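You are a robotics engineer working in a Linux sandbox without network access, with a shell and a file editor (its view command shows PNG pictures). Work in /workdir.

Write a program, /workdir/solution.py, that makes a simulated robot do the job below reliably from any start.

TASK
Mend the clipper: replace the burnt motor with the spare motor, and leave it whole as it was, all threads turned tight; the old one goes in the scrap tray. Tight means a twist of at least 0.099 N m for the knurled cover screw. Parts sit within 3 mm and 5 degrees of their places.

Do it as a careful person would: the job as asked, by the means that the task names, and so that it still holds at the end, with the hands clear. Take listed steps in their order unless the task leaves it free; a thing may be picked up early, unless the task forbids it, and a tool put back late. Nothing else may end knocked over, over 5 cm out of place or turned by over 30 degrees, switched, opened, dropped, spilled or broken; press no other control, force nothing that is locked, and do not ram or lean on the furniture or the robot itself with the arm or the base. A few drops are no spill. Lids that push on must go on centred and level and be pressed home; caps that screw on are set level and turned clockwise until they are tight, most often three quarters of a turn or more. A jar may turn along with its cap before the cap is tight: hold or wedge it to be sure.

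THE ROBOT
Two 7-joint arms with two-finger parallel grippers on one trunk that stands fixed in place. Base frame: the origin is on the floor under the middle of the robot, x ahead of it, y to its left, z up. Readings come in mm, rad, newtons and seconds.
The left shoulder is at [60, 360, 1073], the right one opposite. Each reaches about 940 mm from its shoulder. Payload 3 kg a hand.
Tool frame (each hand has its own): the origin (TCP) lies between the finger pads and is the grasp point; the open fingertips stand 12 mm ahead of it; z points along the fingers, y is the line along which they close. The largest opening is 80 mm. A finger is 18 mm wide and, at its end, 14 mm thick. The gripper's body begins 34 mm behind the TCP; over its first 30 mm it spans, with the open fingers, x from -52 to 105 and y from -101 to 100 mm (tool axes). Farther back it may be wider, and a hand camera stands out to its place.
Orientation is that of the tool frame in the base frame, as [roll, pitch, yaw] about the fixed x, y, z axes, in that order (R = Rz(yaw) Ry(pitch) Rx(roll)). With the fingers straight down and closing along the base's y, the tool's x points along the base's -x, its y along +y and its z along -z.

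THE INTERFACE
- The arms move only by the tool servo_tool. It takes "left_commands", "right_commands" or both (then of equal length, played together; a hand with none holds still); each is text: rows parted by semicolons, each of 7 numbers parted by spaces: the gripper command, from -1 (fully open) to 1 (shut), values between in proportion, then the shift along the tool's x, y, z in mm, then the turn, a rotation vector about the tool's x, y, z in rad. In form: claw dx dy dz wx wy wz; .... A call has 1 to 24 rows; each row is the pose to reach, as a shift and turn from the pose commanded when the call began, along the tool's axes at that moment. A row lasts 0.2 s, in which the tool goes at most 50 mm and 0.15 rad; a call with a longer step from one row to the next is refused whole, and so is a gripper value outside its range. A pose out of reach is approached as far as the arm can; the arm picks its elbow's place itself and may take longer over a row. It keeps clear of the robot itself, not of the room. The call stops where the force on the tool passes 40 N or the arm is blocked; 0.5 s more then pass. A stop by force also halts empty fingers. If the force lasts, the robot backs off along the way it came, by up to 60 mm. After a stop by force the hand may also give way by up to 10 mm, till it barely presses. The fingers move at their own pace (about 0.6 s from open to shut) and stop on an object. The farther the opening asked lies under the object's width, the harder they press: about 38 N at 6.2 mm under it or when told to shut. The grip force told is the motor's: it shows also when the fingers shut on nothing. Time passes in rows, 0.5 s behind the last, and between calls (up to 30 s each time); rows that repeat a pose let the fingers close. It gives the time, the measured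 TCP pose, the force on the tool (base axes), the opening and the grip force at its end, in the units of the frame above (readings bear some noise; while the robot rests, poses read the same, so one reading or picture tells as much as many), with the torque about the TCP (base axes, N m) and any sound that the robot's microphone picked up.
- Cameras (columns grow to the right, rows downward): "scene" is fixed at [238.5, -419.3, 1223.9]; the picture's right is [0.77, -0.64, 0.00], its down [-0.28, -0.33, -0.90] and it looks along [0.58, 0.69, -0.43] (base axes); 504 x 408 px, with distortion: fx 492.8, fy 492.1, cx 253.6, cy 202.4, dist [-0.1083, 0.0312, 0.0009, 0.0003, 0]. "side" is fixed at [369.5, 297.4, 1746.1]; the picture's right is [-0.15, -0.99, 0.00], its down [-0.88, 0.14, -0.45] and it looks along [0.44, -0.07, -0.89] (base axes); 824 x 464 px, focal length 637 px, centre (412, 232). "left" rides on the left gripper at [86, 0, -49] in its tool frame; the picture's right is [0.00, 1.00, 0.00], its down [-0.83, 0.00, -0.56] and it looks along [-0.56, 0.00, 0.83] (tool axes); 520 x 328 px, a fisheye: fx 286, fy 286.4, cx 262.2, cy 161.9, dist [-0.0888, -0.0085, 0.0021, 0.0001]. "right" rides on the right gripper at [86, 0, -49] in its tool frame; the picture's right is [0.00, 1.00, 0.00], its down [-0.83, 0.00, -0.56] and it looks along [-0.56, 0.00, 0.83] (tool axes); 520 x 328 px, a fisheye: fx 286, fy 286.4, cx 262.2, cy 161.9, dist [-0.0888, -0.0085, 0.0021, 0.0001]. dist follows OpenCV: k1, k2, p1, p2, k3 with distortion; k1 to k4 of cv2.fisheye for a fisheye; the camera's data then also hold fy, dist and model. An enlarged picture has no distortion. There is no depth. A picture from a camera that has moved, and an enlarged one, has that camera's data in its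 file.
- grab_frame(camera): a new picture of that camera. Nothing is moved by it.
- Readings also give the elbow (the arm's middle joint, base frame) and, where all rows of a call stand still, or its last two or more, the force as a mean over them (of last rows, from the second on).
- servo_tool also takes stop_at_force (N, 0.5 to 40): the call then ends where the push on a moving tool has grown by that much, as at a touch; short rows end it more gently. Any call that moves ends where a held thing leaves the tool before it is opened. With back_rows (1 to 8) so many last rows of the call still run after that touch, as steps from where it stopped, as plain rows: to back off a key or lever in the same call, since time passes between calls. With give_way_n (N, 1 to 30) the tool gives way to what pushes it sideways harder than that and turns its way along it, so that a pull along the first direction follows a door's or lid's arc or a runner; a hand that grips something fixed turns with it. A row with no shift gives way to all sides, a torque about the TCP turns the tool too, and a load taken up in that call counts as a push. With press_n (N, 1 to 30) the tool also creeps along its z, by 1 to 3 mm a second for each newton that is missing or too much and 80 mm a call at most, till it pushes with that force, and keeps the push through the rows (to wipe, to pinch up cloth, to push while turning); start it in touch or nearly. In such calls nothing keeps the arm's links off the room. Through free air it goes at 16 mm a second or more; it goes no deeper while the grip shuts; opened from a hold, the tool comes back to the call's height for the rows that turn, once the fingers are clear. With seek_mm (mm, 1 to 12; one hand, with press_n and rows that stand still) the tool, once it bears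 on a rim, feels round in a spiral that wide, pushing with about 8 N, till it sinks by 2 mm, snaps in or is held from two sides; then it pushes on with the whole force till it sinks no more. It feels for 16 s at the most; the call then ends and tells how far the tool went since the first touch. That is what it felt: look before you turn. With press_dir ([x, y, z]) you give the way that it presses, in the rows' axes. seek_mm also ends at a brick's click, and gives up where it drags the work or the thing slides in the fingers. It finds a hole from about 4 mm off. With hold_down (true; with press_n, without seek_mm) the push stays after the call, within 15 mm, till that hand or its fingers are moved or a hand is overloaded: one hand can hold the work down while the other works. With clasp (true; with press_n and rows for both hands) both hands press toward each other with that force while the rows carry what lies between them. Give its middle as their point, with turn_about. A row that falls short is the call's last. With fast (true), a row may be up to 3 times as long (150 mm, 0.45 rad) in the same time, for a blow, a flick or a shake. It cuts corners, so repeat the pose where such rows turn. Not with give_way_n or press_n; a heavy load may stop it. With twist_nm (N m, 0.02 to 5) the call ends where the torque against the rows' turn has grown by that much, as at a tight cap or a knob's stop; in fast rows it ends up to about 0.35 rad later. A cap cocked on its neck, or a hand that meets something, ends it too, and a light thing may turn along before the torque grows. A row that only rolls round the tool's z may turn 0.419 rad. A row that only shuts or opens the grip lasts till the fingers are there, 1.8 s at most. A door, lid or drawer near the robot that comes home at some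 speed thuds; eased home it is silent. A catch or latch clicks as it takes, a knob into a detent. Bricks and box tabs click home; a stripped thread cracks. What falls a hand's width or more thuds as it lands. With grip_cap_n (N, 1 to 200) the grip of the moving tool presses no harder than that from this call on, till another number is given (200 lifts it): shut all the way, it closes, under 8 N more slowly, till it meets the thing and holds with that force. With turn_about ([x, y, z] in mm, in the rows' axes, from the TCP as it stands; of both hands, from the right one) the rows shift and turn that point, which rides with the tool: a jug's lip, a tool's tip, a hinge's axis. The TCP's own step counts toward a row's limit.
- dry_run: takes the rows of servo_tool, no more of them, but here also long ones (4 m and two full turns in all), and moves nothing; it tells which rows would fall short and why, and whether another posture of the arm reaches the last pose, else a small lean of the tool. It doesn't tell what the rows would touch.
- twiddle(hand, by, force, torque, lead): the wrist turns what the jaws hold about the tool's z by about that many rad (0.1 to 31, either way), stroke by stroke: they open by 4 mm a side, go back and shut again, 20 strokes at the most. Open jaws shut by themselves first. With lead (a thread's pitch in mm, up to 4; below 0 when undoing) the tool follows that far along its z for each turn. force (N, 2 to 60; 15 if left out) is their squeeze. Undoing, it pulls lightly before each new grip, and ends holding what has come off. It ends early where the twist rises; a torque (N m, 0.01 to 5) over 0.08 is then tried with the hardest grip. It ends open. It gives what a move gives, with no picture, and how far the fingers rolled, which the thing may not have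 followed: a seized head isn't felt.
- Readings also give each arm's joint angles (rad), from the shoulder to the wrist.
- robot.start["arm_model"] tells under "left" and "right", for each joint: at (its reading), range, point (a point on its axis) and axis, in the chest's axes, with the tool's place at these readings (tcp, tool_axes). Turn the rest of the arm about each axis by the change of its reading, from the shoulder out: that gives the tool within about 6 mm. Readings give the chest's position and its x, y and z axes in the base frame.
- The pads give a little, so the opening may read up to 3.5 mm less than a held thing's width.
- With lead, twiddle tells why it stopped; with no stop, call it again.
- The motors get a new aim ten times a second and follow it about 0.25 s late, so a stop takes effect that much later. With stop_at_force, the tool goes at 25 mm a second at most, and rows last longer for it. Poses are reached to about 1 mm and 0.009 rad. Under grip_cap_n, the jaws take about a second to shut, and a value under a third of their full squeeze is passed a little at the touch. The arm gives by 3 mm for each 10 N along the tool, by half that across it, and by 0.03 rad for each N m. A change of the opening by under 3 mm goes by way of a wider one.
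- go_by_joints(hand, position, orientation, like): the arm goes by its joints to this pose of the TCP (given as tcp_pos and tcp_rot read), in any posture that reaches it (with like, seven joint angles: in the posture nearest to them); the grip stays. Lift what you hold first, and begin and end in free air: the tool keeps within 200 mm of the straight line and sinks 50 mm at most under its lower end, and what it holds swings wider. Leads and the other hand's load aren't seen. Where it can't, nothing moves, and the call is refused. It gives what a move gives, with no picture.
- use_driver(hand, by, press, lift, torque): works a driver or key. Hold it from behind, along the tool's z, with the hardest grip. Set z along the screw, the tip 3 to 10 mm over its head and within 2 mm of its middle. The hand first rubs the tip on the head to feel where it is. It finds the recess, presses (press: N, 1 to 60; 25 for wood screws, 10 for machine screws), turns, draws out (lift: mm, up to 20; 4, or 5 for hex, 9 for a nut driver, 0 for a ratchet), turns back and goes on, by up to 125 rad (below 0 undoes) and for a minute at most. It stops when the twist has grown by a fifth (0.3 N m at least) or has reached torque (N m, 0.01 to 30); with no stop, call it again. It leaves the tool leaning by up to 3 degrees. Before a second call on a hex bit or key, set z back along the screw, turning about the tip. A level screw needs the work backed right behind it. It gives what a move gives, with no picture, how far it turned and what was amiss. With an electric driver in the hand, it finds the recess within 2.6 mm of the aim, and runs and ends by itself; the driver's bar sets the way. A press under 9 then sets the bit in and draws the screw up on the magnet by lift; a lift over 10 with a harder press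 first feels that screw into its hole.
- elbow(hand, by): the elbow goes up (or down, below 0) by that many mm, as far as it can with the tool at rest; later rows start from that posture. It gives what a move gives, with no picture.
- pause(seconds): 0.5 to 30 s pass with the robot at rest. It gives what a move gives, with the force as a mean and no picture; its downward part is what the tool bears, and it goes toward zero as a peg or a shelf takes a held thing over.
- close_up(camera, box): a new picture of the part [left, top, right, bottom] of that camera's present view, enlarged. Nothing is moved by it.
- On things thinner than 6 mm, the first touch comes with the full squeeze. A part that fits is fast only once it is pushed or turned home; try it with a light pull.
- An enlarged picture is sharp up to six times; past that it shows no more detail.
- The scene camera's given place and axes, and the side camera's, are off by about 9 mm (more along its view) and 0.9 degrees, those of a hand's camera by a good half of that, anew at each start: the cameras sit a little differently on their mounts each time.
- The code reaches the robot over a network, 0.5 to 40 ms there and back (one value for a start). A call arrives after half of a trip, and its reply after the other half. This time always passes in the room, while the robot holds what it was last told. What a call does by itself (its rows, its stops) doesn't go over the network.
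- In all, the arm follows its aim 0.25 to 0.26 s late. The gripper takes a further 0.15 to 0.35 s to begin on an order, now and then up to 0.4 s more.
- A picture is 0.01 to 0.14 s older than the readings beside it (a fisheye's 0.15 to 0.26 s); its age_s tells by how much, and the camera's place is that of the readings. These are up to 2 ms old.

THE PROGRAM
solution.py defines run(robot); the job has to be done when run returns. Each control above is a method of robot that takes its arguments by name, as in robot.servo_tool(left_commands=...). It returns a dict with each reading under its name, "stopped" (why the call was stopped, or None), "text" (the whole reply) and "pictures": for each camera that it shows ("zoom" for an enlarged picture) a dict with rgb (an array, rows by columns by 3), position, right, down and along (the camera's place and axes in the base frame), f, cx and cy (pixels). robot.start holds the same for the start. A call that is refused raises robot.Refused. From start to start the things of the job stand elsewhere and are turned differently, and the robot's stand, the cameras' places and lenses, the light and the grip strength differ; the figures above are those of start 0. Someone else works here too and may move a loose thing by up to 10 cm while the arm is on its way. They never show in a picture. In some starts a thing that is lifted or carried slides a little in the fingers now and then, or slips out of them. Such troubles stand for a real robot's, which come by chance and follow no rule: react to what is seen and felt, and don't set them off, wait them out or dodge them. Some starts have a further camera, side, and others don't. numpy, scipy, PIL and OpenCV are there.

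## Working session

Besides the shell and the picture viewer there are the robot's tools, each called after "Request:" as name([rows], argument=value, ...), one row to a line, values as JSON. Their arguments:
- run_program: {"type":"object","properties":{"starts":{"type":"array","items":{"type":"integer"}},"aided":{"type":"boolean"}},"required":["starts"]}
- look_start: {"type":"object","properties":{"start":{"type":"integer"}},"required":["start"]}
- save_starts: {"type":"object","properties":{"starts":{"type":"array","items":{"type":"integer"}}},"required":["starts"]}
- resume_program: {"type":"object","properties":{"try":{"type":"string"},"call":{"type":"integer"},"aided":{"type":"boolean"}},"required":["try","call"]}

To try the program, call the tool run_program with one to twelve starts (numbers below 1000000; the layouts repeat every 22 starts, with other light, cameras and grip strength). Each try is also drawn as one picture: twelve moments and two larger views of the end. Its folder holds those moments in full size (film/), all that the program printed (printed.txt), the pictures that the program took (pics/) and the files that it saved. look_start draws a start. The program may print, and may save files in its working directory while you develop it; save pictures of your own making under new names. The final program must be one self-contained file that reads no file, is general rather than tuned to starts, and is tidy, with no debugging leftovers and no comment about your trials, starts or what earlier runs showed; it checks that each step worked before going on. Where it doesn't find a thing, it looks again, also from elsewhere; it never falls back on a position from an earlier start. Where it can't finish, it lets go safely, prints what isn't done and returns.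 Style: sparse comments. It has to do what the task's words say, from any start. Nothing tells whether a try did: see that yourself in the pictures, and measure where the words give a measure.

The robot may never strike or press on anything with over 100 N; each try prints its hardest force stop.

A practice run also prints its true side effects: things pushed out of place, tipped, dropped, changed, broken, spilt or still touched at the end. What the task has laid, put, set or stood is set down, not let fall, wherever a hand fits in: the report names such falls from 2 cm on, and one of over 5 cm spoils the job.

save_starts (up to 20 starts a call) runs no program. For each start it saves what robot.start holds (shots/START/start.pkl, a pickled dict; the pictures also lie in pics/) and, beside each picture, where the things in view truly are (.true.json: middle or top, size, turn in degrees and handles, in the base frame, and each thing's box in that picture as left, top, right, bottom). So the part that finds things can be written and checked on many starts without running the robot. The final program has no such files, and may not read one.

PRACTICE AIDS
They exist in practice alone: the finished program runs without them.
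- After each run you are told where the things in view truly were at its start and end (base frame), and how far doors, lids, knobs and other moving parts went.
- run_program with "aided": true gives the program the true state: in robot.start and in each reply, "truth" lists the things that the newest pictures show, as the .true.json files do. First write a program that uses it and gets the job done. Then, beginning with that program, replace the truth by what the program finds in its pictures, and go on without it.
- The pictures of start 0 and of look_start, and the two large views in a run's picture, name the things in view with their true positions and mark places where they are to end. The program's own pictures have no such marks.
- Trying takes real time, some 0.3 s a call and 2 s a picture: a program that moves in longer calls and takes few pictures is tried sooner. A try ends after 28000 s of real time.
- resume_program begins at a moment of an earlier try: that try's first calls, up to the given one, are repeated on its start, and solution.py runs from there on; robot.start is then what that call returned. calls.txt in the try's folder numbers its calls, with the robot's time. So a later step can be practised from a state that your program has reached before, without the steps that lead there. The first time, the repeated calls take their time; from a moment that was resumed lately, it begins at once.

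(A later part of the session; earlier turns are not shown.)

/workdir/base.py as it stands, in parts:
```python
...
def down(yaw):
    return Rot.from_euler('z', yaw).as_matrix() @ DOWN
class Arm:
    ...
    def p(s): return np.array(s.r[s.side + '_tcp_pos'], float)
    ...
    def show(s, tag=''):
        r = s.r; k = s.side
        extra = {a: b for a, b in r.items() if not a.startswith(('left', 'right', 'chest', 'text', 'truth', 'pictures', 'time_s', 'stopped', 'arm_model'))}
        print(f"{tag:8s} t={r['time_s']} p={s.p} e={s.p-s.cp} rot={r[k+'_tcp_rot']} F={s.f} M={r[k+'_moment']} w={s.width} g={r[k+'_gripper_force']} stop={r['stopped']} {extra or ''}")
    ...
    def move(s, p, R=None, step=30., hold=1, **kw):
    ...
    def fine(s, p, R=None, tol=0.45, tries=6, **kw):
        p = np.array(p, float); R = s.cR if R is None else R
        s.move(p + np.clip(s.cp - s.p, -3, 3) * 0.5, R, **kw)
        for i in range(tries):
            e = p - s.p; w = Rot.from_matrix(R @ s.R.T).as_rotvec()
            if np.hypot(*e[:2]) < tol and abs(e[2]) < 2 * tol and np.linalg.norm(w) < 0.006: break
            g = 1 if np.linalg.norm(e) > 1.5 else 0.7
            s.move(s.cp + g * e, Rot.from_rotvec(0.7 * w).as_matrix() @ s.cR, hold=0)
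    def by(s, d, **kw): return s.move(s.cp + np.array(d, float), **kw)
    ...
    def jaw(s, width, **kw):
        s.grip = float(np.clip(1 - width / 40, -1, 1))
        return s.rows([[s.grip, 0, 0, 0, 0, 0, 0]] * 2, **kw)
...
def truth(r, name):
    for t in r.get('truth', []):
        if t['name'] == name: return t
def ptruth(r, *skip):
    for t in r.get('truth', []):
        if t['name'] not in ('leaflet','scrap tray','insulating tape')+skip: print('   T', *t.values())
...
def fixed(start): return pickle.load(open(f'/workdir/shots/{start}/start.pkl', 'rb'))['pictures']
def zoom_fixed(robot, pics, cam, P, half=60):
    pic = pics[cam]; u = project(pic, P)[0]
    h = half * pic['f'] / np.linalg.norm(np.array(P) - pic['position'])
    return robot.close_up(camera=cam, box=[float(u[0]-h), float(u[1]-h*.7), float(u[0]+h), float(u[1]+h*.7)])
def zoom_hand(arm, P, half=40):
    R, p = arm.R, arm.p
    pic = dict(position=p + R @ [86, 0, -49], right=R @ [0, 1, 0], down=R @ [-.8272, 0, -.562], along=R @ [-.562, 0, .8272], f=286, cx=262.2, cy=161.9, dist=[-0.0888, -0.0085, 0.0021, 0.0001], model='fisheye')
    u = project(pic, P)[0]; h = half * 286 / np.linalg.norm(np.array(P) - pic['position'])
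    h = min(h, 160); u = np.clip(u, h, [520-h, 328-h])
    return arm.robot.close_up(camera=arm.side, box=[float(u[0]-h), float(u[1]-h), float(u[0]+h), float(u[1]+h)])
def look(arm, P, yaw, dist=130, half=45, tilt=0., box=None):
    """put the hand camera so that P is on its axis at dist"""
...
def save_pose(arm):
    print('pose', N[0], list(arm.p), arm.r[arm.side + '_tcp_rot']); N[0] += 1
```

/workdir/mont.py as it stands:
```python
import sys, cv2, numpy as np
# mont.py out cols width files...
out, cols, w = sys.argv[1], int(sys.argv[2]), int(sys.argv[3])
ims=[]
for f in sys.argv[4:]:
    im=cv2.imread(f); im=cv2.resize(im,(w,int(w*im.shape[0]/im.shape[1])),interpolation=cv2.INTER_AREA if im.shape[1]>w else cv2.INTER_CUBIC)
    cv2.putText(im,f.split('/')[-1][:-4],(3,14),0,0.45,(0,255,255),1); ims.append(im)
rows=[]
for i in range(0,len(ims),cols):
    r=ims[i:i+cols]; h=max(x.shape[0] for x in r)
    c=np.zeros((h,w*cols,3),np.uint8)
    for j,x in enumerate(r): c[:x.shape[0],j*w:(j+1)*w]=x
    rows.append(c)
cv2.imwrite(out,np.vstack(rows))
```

View /workdir/v/a.png

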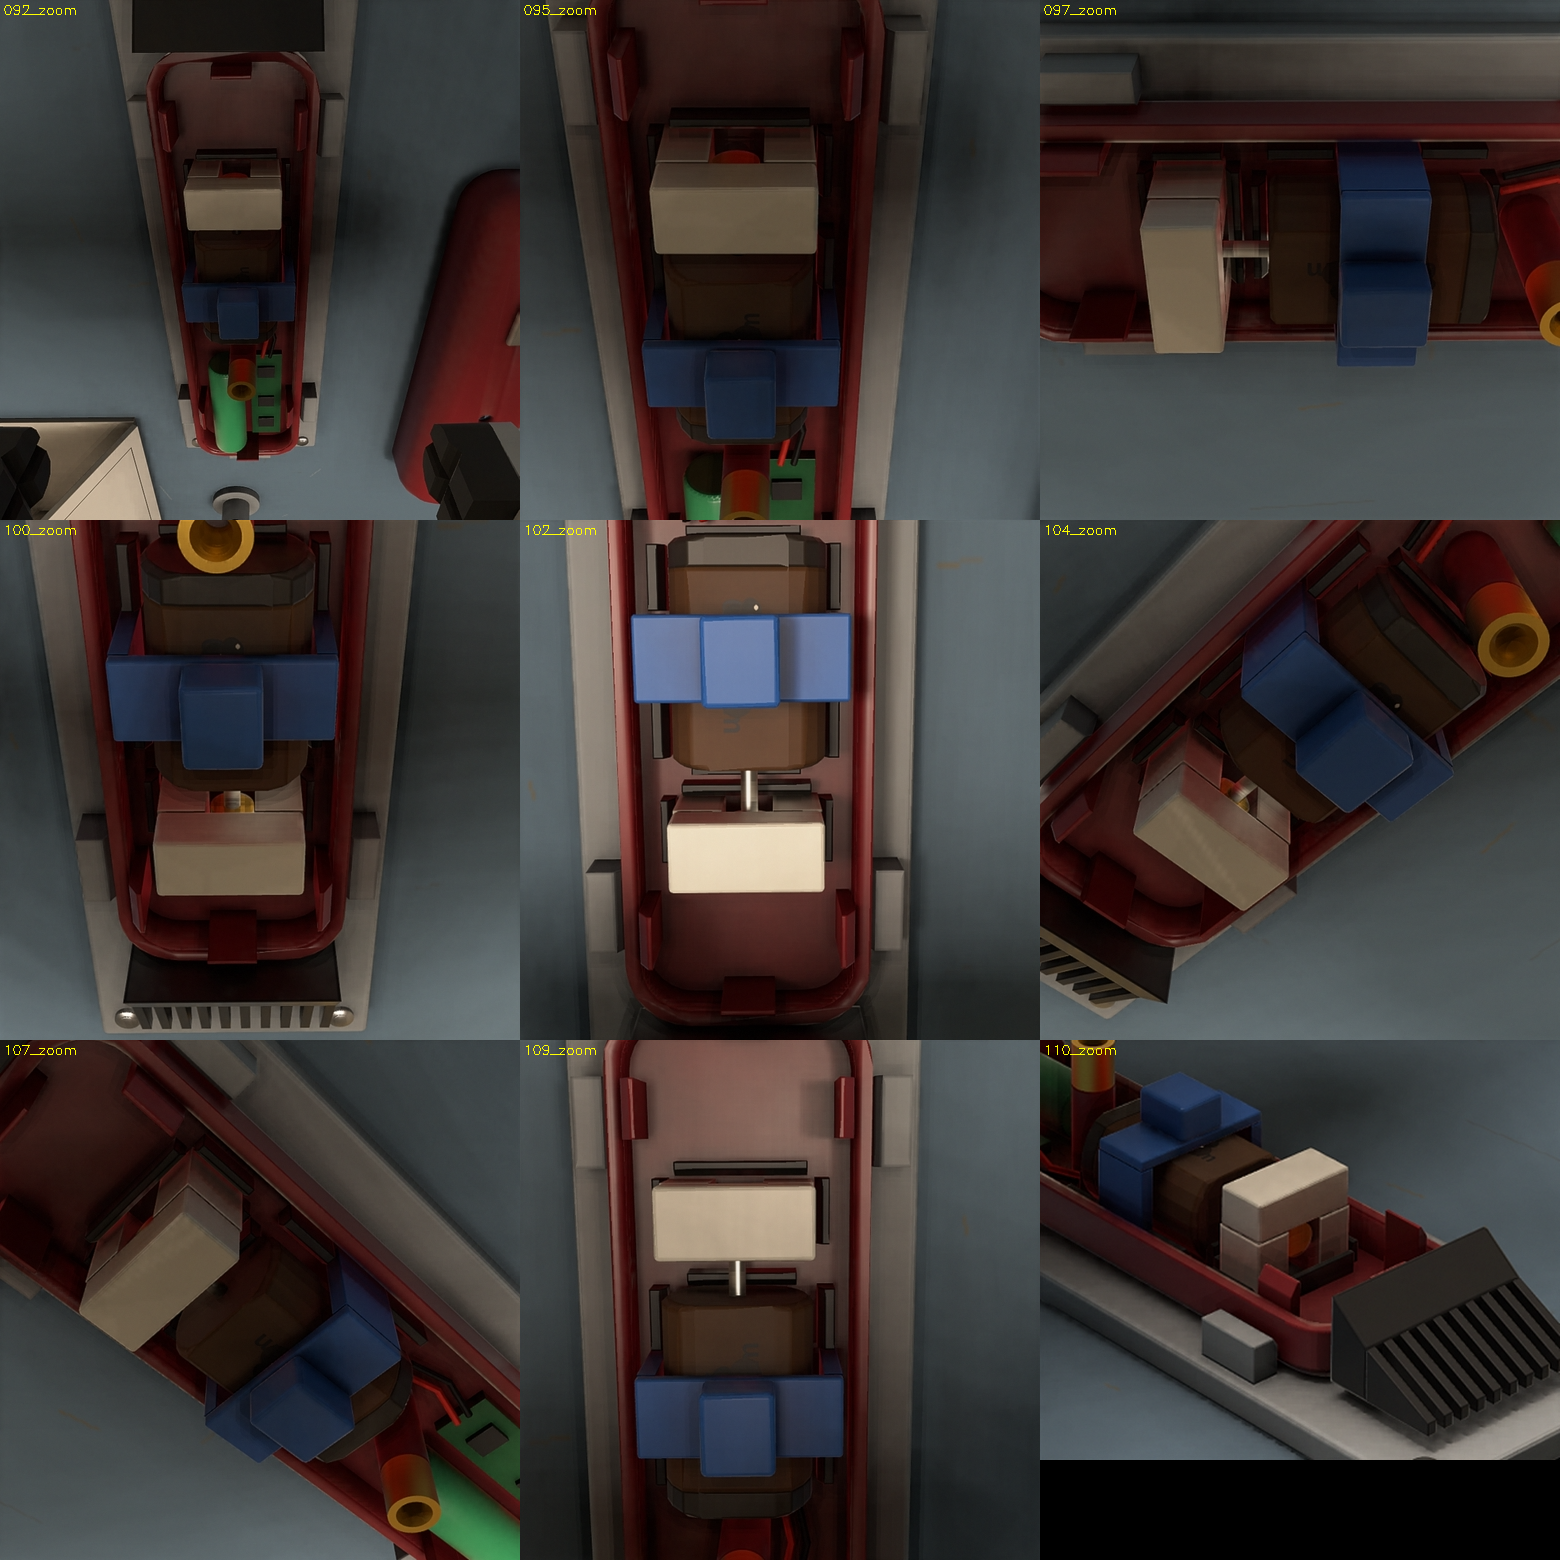

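```bash
cd /workdir
sed -i "s/print('pose', N\[0\], list(arm.p), /print('pose', N[0], arm.p.tolist(), /" base.py
cat > solution.py <<'EOF'
import sys, os
sys.path.insert(0, '/workdir')
from base import *
def run(robot):
    L = Arm(robot, 'left'); pics = fixed(0)
    Y = np.pi/2
    def take(name, c, z, w, dest, zd):
        L.grip = 1 - (w + 12) / 40
        L.move([c[0], c[1], 830], down(Y)); L.fine([c[0], c[1], 800], down(Y))
        L.move([c[0], c[1], z], step=5, stop_at_force=5); L.show('at ' + name)
        L.jaw(0); L.show('shut')
        zoom_hand(L, L.p+[0,0,-8], 30); save_pose(L)
        L.by([0,0,4], step=2, hold=4); L.show('pull'); print(L.r['left_mean force'])
        if L.r['left_mean force'][2] < -1.5: raise SystemExit
        L.by([0,0,45], step=10, hold=3); L.show('up'); print(L.r['left_mean force'])
        r = zoom_hand(L, L.p+[0,0,-8], 30); save_pose(L); ptruth(r, 'spare motor', 'clipper cover', 'knurled cover screw')
        L.move([*dest, 830]); L.move([*dest, zd + 6]); 
        L.move([*dest, zd - 6], step=3, stop_at_force=3); L.show('down')
        L.jaw(w + 14); L.by([0,0,60])
    take('clamp', [790.7, 205.3], 778, 35, [700, 120], 766)
    take('yoke', [790.7, 172.3], 777, 26, [700, 60], 765)
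    L.grip = -1
    look(L, [790,195,765], Y, 150, 42, tilt=0.4)
    look(L, [790,195,765], 0, 150, 42)
    take('motor', [790.7, 205.3], 772, 27, [770, 60], 763)
    L.grip = -1
    r = look(L, [790,200,760], Y, 150, 42, tilt=0.5); ptruth(r)
    look(L, [790,200,760], Y, 150, 42)
    look(L, [790,200,760], 0, 150, 42)
    look(L, [790,200,760], -Y, 150, 42)
    look(L, [790,205,760], -Y, 250, 120, tilt=0.5)
    zoom_fixed(robot, pics, 'scene', [790,195,765], 45)
    for P in ([700,120,758], [700,60,754], [770,55,752]):
        look(L, P, Y, 160, 28); look(L, P, 0, 160, 28); look(L, P, -Y/2, 160, 28)
        zoom_fixed(robot, pics, 'scene', P, 35)
EOF
```

```text
(no output)
```

Request:
resume_program(try="runs/011_start0", call=88, aided=true)

```text
start 0: the program ran to its end; ended at 160 s after 12 calls; force stops 0; side effects: clipper clamp is still touched; picture: runs/012_start0/film.png
truly, at the start (base frame, mm): spare motor middle [762.0, -89.0, 752.0], turned 55.0 degrees; clipper cover middle [790.0, 220.0, 778.0], turned -90.0 degrees; knurled cover screw middle [790.0, 234.0, 790.0], turned -90.0 degrees; scrap tray top [876.0, 8.0, 746.0], turned 37.0 degrees; hair clipper body middle [790.0, 205.0, 768.0], turned -90.0 degrees
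truly, at the end (base frame, mm): spare motor middle [762.0, -89.0, 752.0], turned 55.0 degrees; drive yoke middle [791.0, 173.0, 768.0], turned -90.0 degrees; clipper cover middle [690.0, 259.0, 757.0], turned -90.0 degrees; motor clamp middle [791.0, 205.0, 772.0], turned -90.0 degrees; knurled cover screw middle [800.0, 380.0, 758.0], turned -64.0 degrees; burnt motor middle [791.0, 197.0, 766.0], turned -90.0 degrees; scrap tray top [876.0, 8.0, 746.0], turned 37.0 degrees; hair clipper body middle [791.0, 206.0, 770.0], turned -90.0 degrees; scrap tray middle [876.0, 8.0, 753.0], turned 37.0 degrees; leaflet middle [943.0, 512.0, 875.0], turned -90.0 degrees
at clamp t=156.7 p=[790.6 206.  778.8] e=[-0.1  0.7  0.8] rot=[3.138, -0.002, -1.573] F=[-0.1  0.5 -0.5] M=[-0.02, 0.04, 0.02] w=47.1 g=0.1 stop=None 
shut     t=158.5 p=[790.6 205.5 779.1] e=[-0.1  0.2  1.1] rot=[-3.138, -0.007, -1.573] F=[0.2 0.8 2.7] M=[0.0, -0.02, 0.03] w=33.9 g=37.9 stop=None 
pose 0 [790.6, 205.5, 779.1] [-3.138, -0.007, -1.573]
pull     t=160.4 p=[790.5 206.1 781.2] e=[-0.2  0.8 -0.8] rot=[-3.141, -0.007, -1.573] F=[-1.9  0.2 -3.1] M=[-0.01, 0.1, 0.01] w=33.9 g=38.2 stop=None 
[-1.47, -0.09, -2.04]
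```

```bash
cd /workdir
tail -6 runs/012_start0/calls.txt | tr '\n' ';'
cat > solution.py <<'EOF'
import sys, os
sys.path.insert(0, '/workdir')
from base import *
def run(robot):
    L = Arm(robot, 'left'); pics = fixed(0); L.grip = 1
    Y = np.pi/2
    def st(tag, pic=True):
        L.show(tag); print('      mean', L.r.get('left_mean force'))
        if pic:
            r = zoom_fixed(robot, pics, 'scene', [790,195,765], 70)
            for n in ('motor clamp', 'hair clipper body'):
                t = truth(r, n)
                if t: print('      ', *t.values())
    L.by([0,0,4], step=2, hold=6); st('up8')
    L.by([0,0,-7], step=2, hold=3); st('down', False)
    p0 = L.cp.copy()
    for a in (0.05, 0.1, -0.05, -0.1):
        L.move(p0 + [0,0,1], down(Y) @ Rot.from_euler('y', a).as_matrix(), hold=3); st(f'pitch{a}', abs(a) > .07)
    for a in (0.05, 0.1, -0.05, -0.1):
        L.move(p0 + [0,0,1], down(Y) @ Rot.from_euler('x', a).as_matrix(), hold=3); st(f'roll{a}', abs(a) > .07)
    L.move(p0, down(Y))
    L.by([0,0,6], step=2, hold=6); st('up6')
    L.by([0,0,-6], step=2, hold=3); st('down', False)
EOF
```

```text
95 154.2 s servo_tool;96 155.0 s servo_tool;97 156.7 s servo_tool;98 158.5 s servo_tool;99 158.6 s close_up;100 160.4 s servo_tool;
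```

Request:
resume_program(try="runs/012_start0", call=100, aided=true)

```text
start 0: the program ran to its end; ended at 181 s after 19 calls; force stops 0; side effects: clipper clamp is still touched; picture: runs/013_start0/film.png
truly, at the start (base frame, mm): spare motor middle [762.0, -89.0, 752.0], turned 55.0 degrees; clipper cover middle [790.0, 220.0, 778.0], turned -90.0 degrees; knurled cover screw middle [790.0, 234.0, 790.0], turned -90.0 degrees; scrap tray top [876.0, 8.0, 746.0], turned 37.0 degrees; hair clipper body middle [790.0, 205.0, 768.0], turned -90.0 degrees
truly, at the end (base frame, mm): spare motor middle [762.0, -89.0, 752.0], turned 55.0 degrees; drive yoke middle [791.0, 172.0, 766.0], turned -90.0 degrees; clipper cover middle [690.0, 259.0, 757.0], turned -90.0 degrees; motor clamp middle [791.0, 205.0, 770.0], turned -90.0 degrees; knurled cover screw middle [800.0, 380.0, 758.0], turned -64.0 degrees; burnt motor middle [791.0, 196.0, 764.0], turned -90.0 degrees; scrap tray top [876.0, 8.0, 746.0], turned 37.0 degrees; hair clipper body middle [791.0, 205.0, 768.0], turned -90.0 degrees; scrap tray middle [876.0, 8.0, 753.0], turned 37.0 degrees; leaflet middle [943.0, 512.0, 875.0], turned -90.0 degrees
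t=167.2 p=[790.7 204.9 781.5] e=[ 0.2 -0.9  2.4] rot=[-3.141, -0.078, -1.573] F=[-1.9  0.8  4.2] M=[0.43, 0.0, -0.01] w=34.0 g=37.8 stop=None 
      mean [-2.52, 0.03, 3.56]
       motor clamp [791.0, 204.0, 772.0] [14.0, 35.0, 32.0] -90.0 2 [756.0, 788.0]
       hair clipper body [791.0, 204.0, 770.0] [199.0, 46.0, 36.0] -90.0 1 [750.0, 791.0]
pitch-0.05 t=168.8 p=[790.4 205.1 782.6] e=[-0.1 -0.7  3.5] rot=[-3.14, 0.038, -1.572] F=[-1.8 -1.6  4. ] M=[-0.45, 0.0, 0.0] w=34.0 g=37.4 stop=None 
      mean [-1.03, -0.97, 3.54]
pitch-0.1 t=170.1 p=[790.7 205.  782.4] e=[ 0.2 -0.8  3.3] rot=[3.138, 0.098, -1.571] F=[-3.1 -0.6  3.9] M=[-0.41, 0.04, -0.1] w=34.0 g=37.7 stop=None 
      mean [-2.22, -0.55, 3.44]
       motor clamp [791.0, 205.0, 773.0] [14.0, 35.0, 32.0] -90.0 3 [757.0, 789.0]
       hair clipper body [791.0, 206.0, 771.0] [199.0, 46.0, 36.0] -90.0 3 [748.0, 794.0]
roll0.05 t=171.5 p=[789.7 205.4 780.1] e=[-0.8 -0.4  1. ] rot=[-3.101, 0.016, -1.569] F=[-1.9 -1.7  1.8] M=[0.22, 0.13, 0.09] w=34.0 g=37.7 stop=None 
      mean [-2.94, -1.62, 1.79]
roll0.1  t=172.8 p=[788.7 205.7 780.9] e=[-1.8 -0.1  1.8] rot=[-3.051, 0.014, -1.567] F=[-7.8 -0.4  3.5] M=[0.26, 0.18, 0.03] w=33.7 g=37.9 stop=None 
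      mean [-8.13, -0.46, 4.2]
       motor clamp [790.0, 205.0, 771.0] [14.0, 35.0, 32.0] -90.0 5 [754.0, 789.0]
       hair clipper body [790.0, 206.0, 770.0] [199.0, 46.0, 36.0] -90.0 5 [750.0, 790.0]
roll-0.05 t=174.4 p=[792.  205.4 780.3] e=[ 1.5 -0.4  1.2] rot=[3.093, 0.011, -1.569] F=[-1.6  0.4  1.3] M=[0.25, -0.02, 0.01] w=34.1 g=38.2 stop=None 
      mean [-1.83, -0.07, 1.26]
roll-0.1 t=175.7 p=[792.  205.8 781.1] e=[1.5 0.  2. ] rot=[3.049, 0.014, -1.574] F=[ 2.  -2.2  1.5] M=[0.19, -0.12, -0.15] w=34.1 g=38.0 stop=None 
      mean [1.62, -1.37, 1.5]
       motor clamp [791.0, 205.0, 772.0] [14.0, 35.0, 32.0] -90.0 6 [754.0, 789.0]
       hair clipper body [791.0, 206.0, 770.0] [199.0, 46.0, 36.0] -90.0 6 [750.0, 791.0]
up6      t=179.2 p=[789.9 205.9 784.5] e=[-0.6  0.1  0.4] rot=[3.142, 0.009, -1.571] F=[-0.1 -1.2 -1.8] M=[0.02, -0.01, 0.02] w=34.1 g=38.5 stop=None 
      mean [-0.03, -0.12, -1.61]
       motor clamp [790.0, 205.0, 775.0] [14.0, 35.0, 32.0] -90.0 1 [759.0, 791.0]
       hair clipper body [790.0, 206.0, 773.0] [199.0, 46.0, 36.0] -90.0 1 [754.0, 793.0]
down     t=181.2 p=[790.4 205.2 779.3] e=[-0.1 -0.6  1.2] rot=[-3.14, 0.014, -1.569] F=[-2.2 -0.2  2.8] M=[0.2, -0.03, 0.04] w=34.1 g=37.9 stop=None 
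      mean [-2.59, -0.05, 2.86]
```

```bash
cd /workdir; cat > solution.py <<'EOF'
import sys, os
sys.path.insert(0, '/workdir')
from base import *
def run(robot):
    L = Arm(robot, 'left'); pics = fixed(0); L.grip = 1
    Y = np.pi/2
    def st(tag, pic=False):
        print(f"{tag:8s} p={L.p} e={L.p-L.cp} F={L.r.get('left_mean force')} M={L.r['left_moment']} w={L.width} {L.r['stopped'] or ''}", L.r.get('sound', ''))
        if pic:
            r = zoom_fixed(robot, pics, 'scene', [790,195,765], 70)
            for n in ('motor clamp', 'hair clipper body'):
                t = truth(r, n)
                if t: print('      ', *t.values())
    L.by([0,0,-2.5], step=2, hold=3); st('down')
    p0 = L.cp.copy()
    L.by([-3,0,0], step=1, hold=3); st('side')
    L.by([-1,0,0], step=1, hold=3); st('side')
    for i in range(5):
        L.by([0,0,1], hold=3); st('up', i == 4)
    L.move(p0, step=2, hold=3); st('back')
    L.by([0,3,0], step=1, hold=3); st('rear')
    L.by([0,1,0], step=1, hold=3); st('rear')
    for i in range(5):
        L.by([0,0,1], hold=3); st('up', i == 4)
    L.move(p0, step=2, hold=3); st('back')
    L.move(p0, down(Y+0.04), hold=3); st('twist')
    L.move(p0, down(Y+0.07), hold=3); st('twist')
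    for i in range(5):
        L.by([0,0,1], hold=3); st('up', i == 4)
    L.move(p0, down(Y), step=2, hold=3); st('back')
EOF
```

```text
(no output)
```

Request:
resume_program(try="runs/012_start0", call=100, aided=true)

```text
start 0: the program ran to its end; ended at 196 s after 28 calls; force stops 0; side effects: clipper clamp is still touched; picture: runs/014_start0/film.png
truly, at the start (base frame, mm): spare motor middle [762.0, -89.0, 752.0], turned 55.0 degrees; clipper cover middle [790.0, 220.0, 778.0], turned -90.0 degrees; knurled cover screw middle [790.0, 234.0, 790.0], turned -90.0 degrees; scrap tray top [876.0, 8.0, 746.0], turned 37.0 degrees; hair clipper body middle [790.0, 205.0, 768.0], turned -90.0 degrees
truly, at the end (base frame, mm): spare motor middle [762.0, -89.0, 752.0], turned 55.0 degrees; drive yoke middle [791.0, 172.0, 766.0], turned -90.0 degrees; clipper cover middle [690.0, 259.0, 757.0], turned -90.0 degrees; motor clamp middle [792.0, 205.0, 771.0], turned -91.0 degrees; knurled cover screw middle [800.0, 380.0, 758.0], turned -64.0 degrees; burnt motor middle [792.0, 196.0, 764.0], turned -90.0 degrees; scrap tray top [876.0, 8.0, 746.0], turned 37.0 degrees; hair clipper body middle [791.0, 206.0, 768.0], turned -90.0 degrees; scrap tray middle [876.0, 8.0, 753.0], turned 37.0 degrees; leaflet middle [943.0, 512.0, 875.0], turned -90.0 degrees
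      p=[787.1 205.3 784.3] e=[ 0.6 -0.5  1.7] F=[0.33, -0.16, 0.04] M=[0.01, -0.01, 0.01] w=34.0  
up       p=[787.1 205.3 784.3] e=[ 0.6 -0.5  0.7] F=[0.43, -0.19, 0.2] M=[0.01, -0.01, 0.0] w=34.0  
       motor clamp [787.0, 205.0, 775.0] [14.0, 35.0, 32.0] -90.0 0 [759.0, 791.0]
       hair clipper body [790.0, 206.0, 768.0] [199.0, 46.0, 36.0] -90.0 0 [750.0, 786.0]
back     p=[790.7 205.3 779.3] e=[ 0.2 -0.5  0.7] F=[-2.02, -0.81, 1.19] M=[-0.01, 0.04, -0.03] w=34.0  
rear     p=[790.4 205.9 780. ] e=[-0.1 -2.9  1.4] F=[-0.07, -6.32, -1.49] M=[-0.14, 0.01, 0.03] w=34.0  
rear     p=[790.4 205.8 779.8] e=[-0.1 -4.   1.2] F=[-0.07, -6.53, -0.77] M=[-0.04, -0.01, 0.05] w=34.0  
up       p=[789.9 205.9 780.3] e=[-0.6 -3.9  0.7] F=[1.35, -7.38, -1.51] M=[-0.18, -0.01, 0.01] w=34.0  
up       p=[790.1 205.9 780.4] e=[-0.4 -3.9 -0.2] F=[0.82, -6.58, -1.92] M=[-0.19, 0.0, -0.01] w=34.0  
up       p=[790.  205.9 780.4] e=[-0.5 -3.9 -1.2] F=[0.72, -6.38, -1.57] M=[-0.16, 0.01, 0.02] w=34.0  
up       p=[790.1 206.  780.7] e=[-0.4 -3.8 -1.9] F=[0.66, -6.59, -2.86] M=[-0.27, -0.06, 0.0] w=34.0  
up       p=[789.8 206.1 781.4] e=[-0.7 -3.7 -2.2] F=[1.31, -6.44, -3.74] M=[-0.37, 0.0, -0.04] w=34.0  
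       motor clamp [790.0, 206.0, 772.0] [14.0, 35.0, 32.0] -90.0 1 [756.0, 788.0]
       hair clipper body [790.0, 206.0, 770.0] [199.0, 46.0, 36.0] -90.0 1 [750.0, 790.0]
back     p=[790.8 205.6 779.4] e=[ 0.3 -0.2  0.8] F=[-0.9, -2.52, -0.77] M=[-0.02, 0.01, -0.01] w=34.0  
twist    p=[790.4 205.4 779.4] e=[-0.1 -0.4  0.8] F=[-1.9, -0.03, 0.1] M=[-0.19, -0.01, -0.57] w=34.0  
twist    p=[790.5 205.4 779.4] e=[ 0.  -0.4  0.8] F=[-3.86, 1.68, 0.64] M=[-0.06, -0.01, -1.01] w=33.9  
up       p=[790.5 205.4 779.4] e=[ 0.  -0.4 -0.2] F=[-2.75, 1.4, -0.46] M=[-0.06, 0.05, -1.06] w=33.9  
up       p=[791.2 205.3 781.3] e=[ 0.7 -0.5  0.7] F=[-1.58, 1.23, -0.78] M=[0.05, -0.02, -0.12] w=33.9  
up       p=[791.  205.3 781.8] e=[ 0.5 -0.5  0.2] F=[-0.06, 0.11, -1.49] M=[-0.01, 0.01, -0.09] w=33.9  
up       p=[791.  205.3 782.9] e=[ 0.5 -0.5  0.3] F=[-0.19, 0.04, -1.59] M=[-0.01, 0.02, -0.07] w=33.9  
up       p=[791.1 205.3 783.2] e=[ 0.6 -0.5 -0.4] F=[-0.28, 0.12, -0.48] M=[-0.02, -0.03, -0.07] w=33.9  
       motor clamp [791.0, 205.0, 773.0] [14.0, 35.0, 32.0] -87.0 0 [758.0, 789.0]
       hair clipper body [790.0, 205.0, 768.0] [199.0, 46.0, 36.0] -90.0 0 [750.0, 786.0]
back     p=[791.8 205.6 780.1] e=[ 1.3 -0.2  1.5] F=[-0.79, -0.27, 1.63] M=[-0.02, 0.01, 0.03] w=33.9
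```

```bash
cd /workdir; head -10 runs/014_start0/printed.txt | cut -c1-170
```

```text
down     p=[790.7 205.8 780.8] e=[0.2 0.  2.2] F=[-4.3, -1.58, 0.11] M=[-0.08, 0.08, 0.0] w=34.0  
side     p=[789.3 205.4 780. ] e=[ 1.8 -0.4  1.4] F=[3.11, 0.61, -0.71] M=[0.01, -0.03, 0.01] w=34.0  
side     p=[789.2 205.4 780.1] e=[ 2.7 -0.4  1.5] F=[6.36, -0.11, -1.69] M=[0.01, -0.12, 0.0] w=34.0  
up       p=[789.2 205.4 780.2] e=[ 2.7 -0.4  0.6] F=[7.37, -0.08, -3.34] M=[-0.03, -0.23, -0.04] w=34.0  
up       p=[786.7 205.3 782.5] e=[ 0.2 -0.5  1.9] F=[1.48, -0.12, -0.2] M=[-0.03, -0.01, 0.0] w=34.0  
up       p=[786.9 205.4 783.2] e=[ 0.4 -0.4  1.6] F=[0.53, 0.12, -0.1] M=[-0.01, -0.04, 0.02] w=34.0  
up       p=[787.1 205.3 784.3] e=[ 0.6 -0.5  1.7] F=[0.33, -0.16, 0.04] M=[0.01, -0.01, 0.01] w=34.0  
up       p=[787.1 205.3 784.3] e=[ 0.6 -0.5  0.7] F=[0.43, -0.19, 0.2] M=[0.01, -0.01, 0.0] w=34.0  
       motor clamp [787.0, 205.0, 775.0] [14.0, 35.0, 32.0] -90.0 0 [759.0, 791.0]
       hair clipper body [790.0, 206.0, 768.0] [199.0, 46.0, 36.0] -90.0 0 [750.0, 786.0]
```

```bash
cd /workdir
cat > solution.py <<'EOF'
import sys, os
sys.path.insert(0, '/workdir')
from base import *
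def run(robot):
    L = Arm(robot, 'left'); pics = fixed(0); L.grip = 1
    Y = np.pi/2
    def st(tag):
        print(f"{tag:8s} p={L.p} e={L.p-L.cp} F={L.r.get('left_mean force')} M={L.r['left_moment']} w={L.width} {L.r['stopped'] or ''}", L.r.get('sound', ''))
    def out(tw):
        p0 = L.cp.copy()
        L.move(p0, down(Y+tw), hold=2); st('twist')
        for i in range(7):
            L.by([0,0,.7], hold=2); st('up')
            if L.p[2] - p0[2] > 3.5: break
        L.move(L.cp + [0,0,2], down(Y), hold=3); st('untw')
        if L.r['left_mean force'][2] < -1.3: raise SystemExit
    def carry(dest, zd, w):
        L.by([0,0,45], step=10, hold=3); st('high')
        r = zoom_hand(L, L.p+[0,0,-8], 30); save_pose(L); ptruth(r, 'spare motor', 'clipper cover', 'knurled cover screw')
        L.move([*dest, 830]); L.move([*dest, zd + 6]); 
        L.move([*dest, zd - 6], step=3, stop_at_force=3); st('down')
        L.jaw(w + 14); L.by([0,0,60])
    def grip(c, z, w):
        L.grip = 1 - (w + 12) / 40
        L.move([c[0], c[1], 830], down(Y)); L.fine([c[0], c[1], 800], down(Y))
        L.move([c[0], c[1], z], step=5, stop_at_force=5); st('at')
        if L.r['stopped']: L.by([0,0,.4])
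        L.jaw(0); st('shut')
        zoom_hand(L, L.p+[0,0,-8], 30); save_pose(L)
    out(0.04); carry([700, 120], 766, 35)
    grip([790.5, 172.3], 777, 26); out(0.0); carry([700, 60], 765, 26)
    L.grip = -1
    look(L, [790,195,765], Y, 150, 42, tilt=0.4)
    look(L, [790,195,765], 0, 150, 42)
    grip([790.5, 205.3], 772, 27); out(0.0); carry([770, 60], 763, 27)
    L.grip = -1
    r = look(L, [790,200,760], Y, 150, 42, tilt=0.5); ptruth(r)
    look(L, [790,200,760], Y, 150, 42)
    look(L, [790,200,760], 0, 150, 42)
    look(L, [790,200,760], -Y, 150, 42)
    look(L, [790,205,760], -Y, 250, 120, tilt=0.5)
    zoom_fixed(robot, pics, 'scene', [790,195,765], 45)
    for P in ([700,120,758], [700,60,754], [770,55,752]):
        look(L, P, -Y/2, 160, 28); look(L, P, 0, 160, 28); look(L, P, Y, 160, 28)
        zoom_fixed(robot, pics, 'scene', P, 35)
EOF
```

```text
(no output)
```

Request:
resume_program(try="runs/012_start0", call=99, aided=true)

```text
start 0: the program ran to its end; ended at 283 s after 101 calls; force stops 0; side effects: none; picture: runs/015_start0/film.png
truly, at the start (base frame, mm): spare motor middle [762.0, -89.0, 752.0], turned 55.0 degrees; clipper cover middle [790.0, 220.0, 778.0], turned -90.0 degrees; knurled cover screw middle [790.0, 234.0, 790.0], turned -90.0 degrees; scrap tray top [876.0, 8.0, 746.0], turned 37.0 degrees; hair clipper body middle [790.0, 205.0, 768.0], turned -90.0 degrees
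truly, at the end (base frame, mm): spare motor middle [762.0, -89.0, 752.0], turned 55.0 degrees; drive yoke middle [700.0, 58.0, 754.0], turned -90.0 degrees; clipper cover middle [690.0, 259.0, 757.0], turned -90.0 degrees; motor clamp middle [700.0, 120.0, 758.0], turned -90.0 degrees; knurled cover screw middle [800.0, 380.0, 758.0], turned -64.0 degrees; burnt motor middle [771.0, 49.0, 752.0], turned -90.0 degrees; scrap tray top [876.0, 8.0, 746.0], turned 37.0 degrees; scrap tray middle [876.0, 8.0, 753.0], turned 37.0 degrees; hair clipper body middle [790.0, 206.0, 768.0], turned -90.0 degrees; insulating tape middle [970.0, -320.0, 749.0], turned -90.0 degrees
.6] F=[0.08, -0.26, -0.25] M=[0.04, 0.01, -0.03] w=25.6  
up       p=[789.6 206.6 778.5] e=[ 0.  -0.2 -0.2] F=[-0.03, -0.16, -0.51] M=[0.03, 0.03, -0.05] w=25.6  
up       p=[789.6 206.6 778.5] e=[ 0.  -0.2 -0.9] F=[0.09, -0.13, -0.41] M=[0.02, 0.01, 0.01] w=25.6  
up       p=[789.6 207.6 780.1] e=[ 0.   0.8 -0. ] F=[-0.07, 0.04, -0.15] M=[-0.02, 0.06, -0.01] w=25.6  
untw     p=[789.5 207.3 781.9] e=[-0.1  0.5 -0.2] F=[0.01, 0.12, -0.61] M=[0.0, 0.0, -0.02] w=25.6  
high     p=[790.2 207.1 828.2] e=[0.6 0.3 1.1] F=[0.1, -0.11, -0.23] M=[0.04, 0.02, 0.0] w=25.6  
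pose 6 [790.2, 207.1, 828.2] [3.138, 0.0, -1.568]
   T drive yoke [700.0, 58.0, 754.0] [12.0, 26.0, 24.0] -90.0 0 [742.0, 766.0]
   T motor clamp [700.0, 120.0, 758.0] [14.0, 35.0, 32.0] -90.0 0 [742.0, 773.0]
   T burnt motor [790.0, 196.0, 817.0] [56.0, 27.0, 20.0] -89.0 0 [807.0, 827.0]
   T hair clipper body [790.0, 206.0, 768.0] [199.0, 46.0, 36.0] -90.0 0 [750.0, 786.0]
down     p=[771.2  60.3 764.2] e=[0. 0. 0.] F=None M=[-0.02, -0.02, -0.01] w=25.8 stopped in row 4 (left hand): the force on the tool changed by as much as was asked; the commanded pose now lies on the row's line, as far along as the tool got 
pose 7 [787.3, 235.4, 823.2] [3.14, -0.501, -1.569]
   T spare motor [762.0, -89.0, 752.0] [56.0, 27.0, 20.0] 55.0 0 [742.0, 762.0]
   T drive yoke [700.0, 58.0, 754.0] [12.0, 26.0, 24.0] -90.0 0 [742.0, 766.0]
   T clipper cover [690.0, 259.0, 757.0] [170.0, 46.0, 30.0] -90.0 0 [742.0, 771.0]
   T motor clamp [700.0, 120.0, 758.0] [14.0, 35.0, 32.0] -90.0 0 [742.0, 773.0]
   T knurled cover screw [800.0, 380.0, 758.0] [16.0, 16.0, 21.0] -64.0 0 [748.0, 769.0]
   T burnt motor [771.0, 49.0, 752.0] [56.0, 27.0, 20.0] -90.0 0 [742.0, 762.0]
   T hair clipper body [790.0, 206.0, 768.0] [199.0, 46.0, 36.0] -90.0 0 [750.0, 786.0]
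pose 8 [788.0, 200.5, 835.0] [3.14, 0.0, -1.562]
pose 9 [790.1, 199.7, 835.9] [3.14, -0.002, -3.138]
pose 10 [788.5, 197.7, 835.3] [-3.14, -0.003, 1.572]
pose 11 [788.6, 176.7, 925.0] [3.141, -0.501, 1.574]
pose 12 [695.7, 121.3, 839.6] [3.14, -0.003, 2.365]
pose 13 [694.8, 119.3, 840.4] [3.14, 0.002, -3.136]
pose 14 [698.6, 115.1, 841.3] [3.141, 0.0, -1.567]
pose 15 [696.5, 61.9, 837.2] [-3.14, -0.003, 2.36]
pose 16 [695.0, 60.0, 836.9] [3.14, -0.002, -3.14]
pose 17 [699.7, 56.4, 838.0] [-3.141, -0.002, -1.566]
pose 18 [765.8, 56.8, 835.2] [3.14, -0.005, 2.36]
pose 19 [763.9, 54.5, 835.3] [3.138, -0.002, -3.138]
pose 20 [769.1, 49.2, 835.1] [3.142, -0.002, -1.569]
```

```bash
cd /workdir; grep -v -e '^pose' -e '   T' runs/015_start0/printed.txt | head -32 | cut -c1-125; ls runs/015_start0/pics/*.png | tail -25 | xargs -n1 basename | sed 's/_zoom.png//' | tr '\n' ' '; P=($(ls runs/015_start0/pics/*.png | tail -25)); python3 mont.py v/a.png 3 480 ${P[4]} ${P[5]} ${P[6]} ${P[7]} ${P[9]} ${P[12]}
```

```text
twist    p=[790.2 205.6 779.5] e=[ 0.  -0.1  0. ] F=[-0.1, -0.2, 3.4] M=[-0.14, -0.14, -0.75] w=34.2  
up       p=[790.3 205.7 779.6] e=[ 0.1  0.  -0.6] F=[-1.98, -1.44, 1.64] M=[-0.15, -0.11, -0.75] w=34.2  
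up       p=[790.4 205.7 779.6] e=[ 0.2  0.  -1.3] F=[-5.25, -0.11, 2.13] M=[-0.12, -0.04, -0.74] w=34.2  
up       p=[790.4 205.7 779.7] e=[ 0.2  0.  -1.9] F=[-4.04, -0.05, 0.31] M=[-0.16, -0.03, -0.75] w=34.2  
up       p=[790.4 205.6 779.7] e=[ 0.2 -0.1 -2.6] F=[-2.09, 1.03, -2.99] M=[-0.11, 0.0, -0.73] w=34.2  
up       p=[790.4 205.6 779.8] e=[ 0.2 -0.1 -3.2] F=[-2.01, 0.86, -3.13] M=[-0.07, 0.0, -0.76] w=34.2  
up       p=[791.4 205.  783.2] e=[ 1.2 -0.7 -0.5] F=[-0.05, 0.53, 0.31] M=[0.03, 0.02, -0.03] w=34.2  
untw     p=[791.1 205.9 784.5] e=[ 0.9  0.2 -1.2] F=[0.18, 0.37, -0.03] M=[0.02, -0.02, -0.02] w=34.2  
high     p=[792.6 205.9 829. ] e=[ 2.4  0.2 -1.7] F=[0.15, 0.07, -0.07] M=[-0.01, 0.02, -0.01] w=34.2  
down     p=[700.7 120.2 767.4] e=[0. 0. 0.] F=None M=[0.01, 0.0, 0.0] w=34.2 stopped in row 3 (left hand): the force on the t
at       p=[791.3 172.4 776.6] e=[ 0.8  0.1 -0.4] F=None M=[-0.01, -0.01, 0.01] w=38.2  
shut     p=[791.1 172.4 776.7] e=[ 0.6  0.1 -0.3] F=[-0.9, 0.21, 0.35] M=[0.05, 0.0, -0.02] w=25.3  
twist    p=[791.  172.4 776.7] e=[ 0.5  0.1 -0.3] F=[-1.46, 0.43, 1.92] M=[0.01, 0.03, -0.03] w=25.3  
up       p=[791.  172.4 776.7] e=[ 0.5  0.1 -1. ] F=[-0.2, 0.0, 0.21] M=[-0.02, 0.01, 0.01] w=25.3  
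up       p=[790.8 172.3 777.4] e=[ 0.3  0.  -1. ] F=[-0.3, 0.26, -0.08] M=[0.01, -0.02, -0.02] w=25.3  
up       p=[790.8 172.5 778.8] e=[ 0.3  0.2 -0.3] F=[0.12, 0.21, 0.08] M=[0.0, -0.01, -0.02] w=25.3  
up       p=[791.1 172.3 779.9] e=[0.6 0.  0.1] F=[-0.11, -0.03, -0.09] M=[0.0, -0.03, -0.03] w=25.3  
up       p=[791.  172.3 779.8] e=[ 0.5  0.  -0.7] F=[0.09, 0.24, -0.19] M=[0.0, -0.01, 0.01] w=25.3  
up       p=[790.7 172.5 780.5] e=[ 0.2  0.2 -0.7] F=[0.08, -0.22, 0.09] M=[-0.02, -0.02, 0.01] w=25.3  
up       p=[791.  172.5 781.6] e=[ 0.5  0.2 -0.3] F=[-0.12, -0.02, -0.09] M=[-0.01, 0.01, 0.02] w=25.3  
untw     p=[790.9 172.5 783.6] e=[ 0.4  0.2 -0.3] F=[-0.29, 0.04, -0.27] M=[-0.02, 0.01, -0.02] w=25.3  
high     p=[791.2 172.  829.5] e=[ 0.7 -0.3  0.6] F=[0.15, -0.05, -0.11] M=[0.0, -0.01, 0.02] w=25.3  
down     p=[700.2  58.4 764.7] e=[0. 0. 0.] F=None M=[0.01, 0.03, 0.01] w=25.3 stopped in row 4 (left hand): the force on the
at       p=[789.6 206.8 775.5] e=[0. 0. 0.] F=None M=[-0.01, 0.02, -0.01] w=38.6 stopped in row 7 (left hand): the force on t
shut     p=[789.6 206.8 775.5] e=[ 0.   0.  -0.4] F=[-0.1, -0.17, 0.32] M=[0.0, -0.03, -0.02] w=25.6  
twist    p=[789.  207.3 775.5] e=[-0.6  0.5 -0.4] F=[0.21, -0.28, 0.18] M=[-0.03, 0.0, 0.01] w=25.6  
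up       p=[789.  207.3 776.2] e=[-0.6  0.5 -0.4] F=[0.04, 0.02, -0.22] M=[0.0, 0.02, 0.02] w=25.6  
up       p=[789.5 206.7 777.1] e=[-0.1 -0.1 -0.2] F=[-0.15, -0.26, -0.36] M=[-0.01, 0.0, -0.01] w=25.6  
up       p=[789.6 206.6 778.6] e=[ 0.  -0.2  0.6] F=[0.08, -0.26, -0.25] M=[0.04, 0.01, -0.03] w=25.6  
up       p=[789.6 206.6 778.5] e=[ 0.  -0.2 -0.2] F=[-0.03, -0.16, -0.51] M=[0.03, 0.03, -0.05] w=25.6  
up       p=[789.6 206.6 778.5] e=[ 0.  -0.2 -0.9] F=[0.09, -0.13, -0.41] M=[0.02, 0.01, 0.01] w=25.6  
up       p=[789.6 207.6 780.1] e=[ 0.   0.8 -0. ] F=[-0.07, 0.04, -0.15] M=[-0.02, 0.06, -0.01] w=25.6  
137 155 167 175 177 186 197 205 207 209 211 213 214 217 219 221 222 224 226 229 230 232 234 236 237 
```

View /workdir/v/a.png

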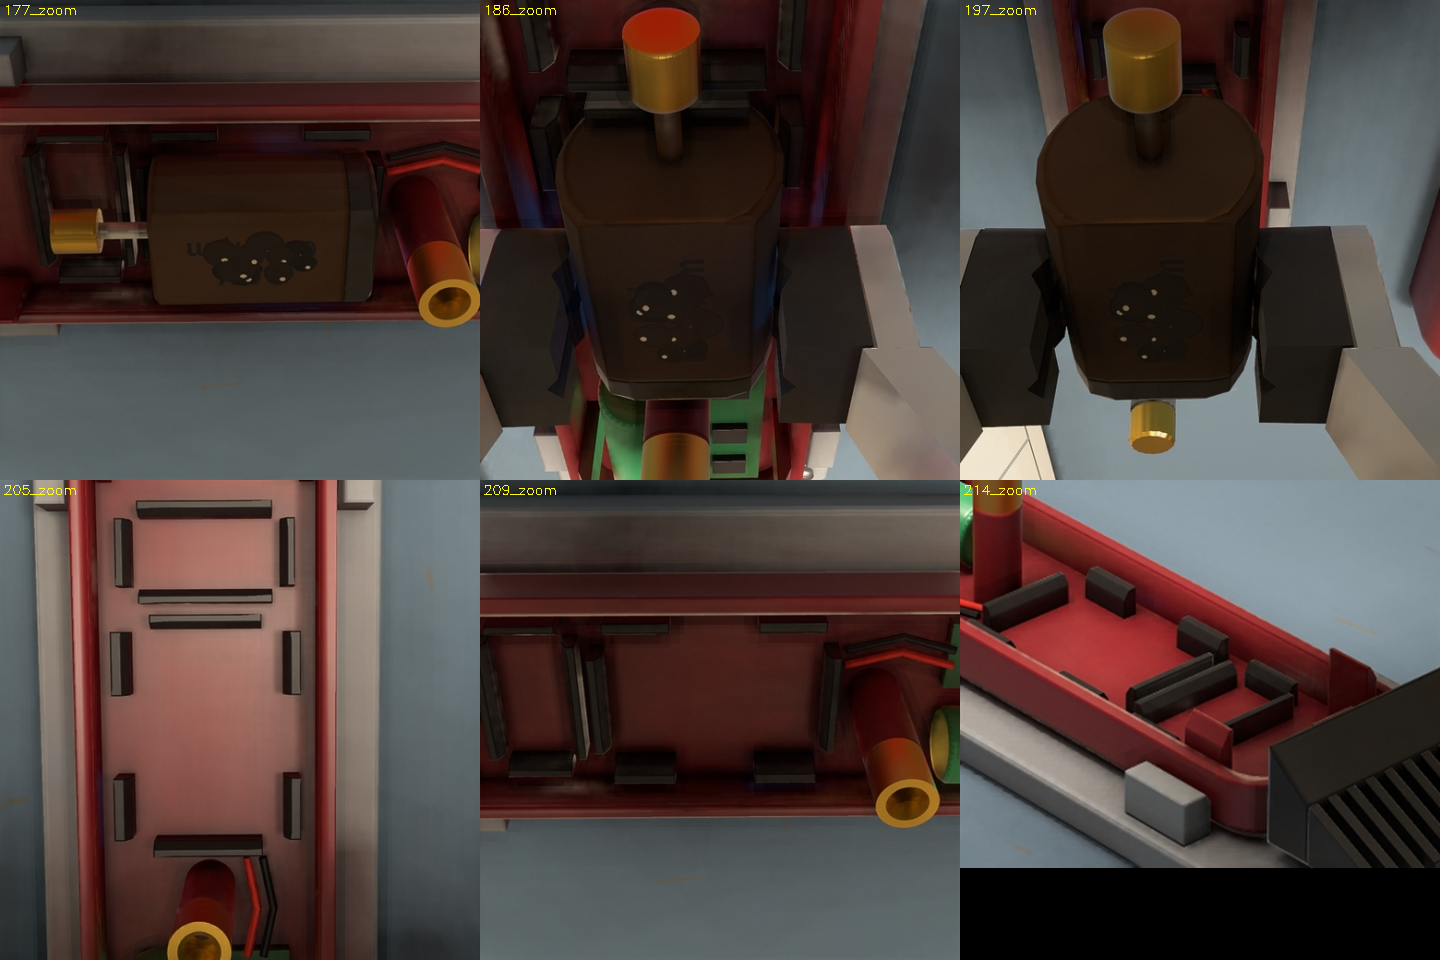

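```bash
cd /workdir
D=runs/015_start0/pics; python3 mont.py v/a.png 4 390 $D/217_zoom.png $D/219_zoom.png $D/221_zoom.png $D/222_zoom.png $D/224_zoom.png $D/226_zoom.png $D/229_zoom.png $D/230_zoom.png $D/232_zoom.png $D/234_zoom.png $D/236_zoom.png $D/213_zoom.png
```

```text
(no output)
```

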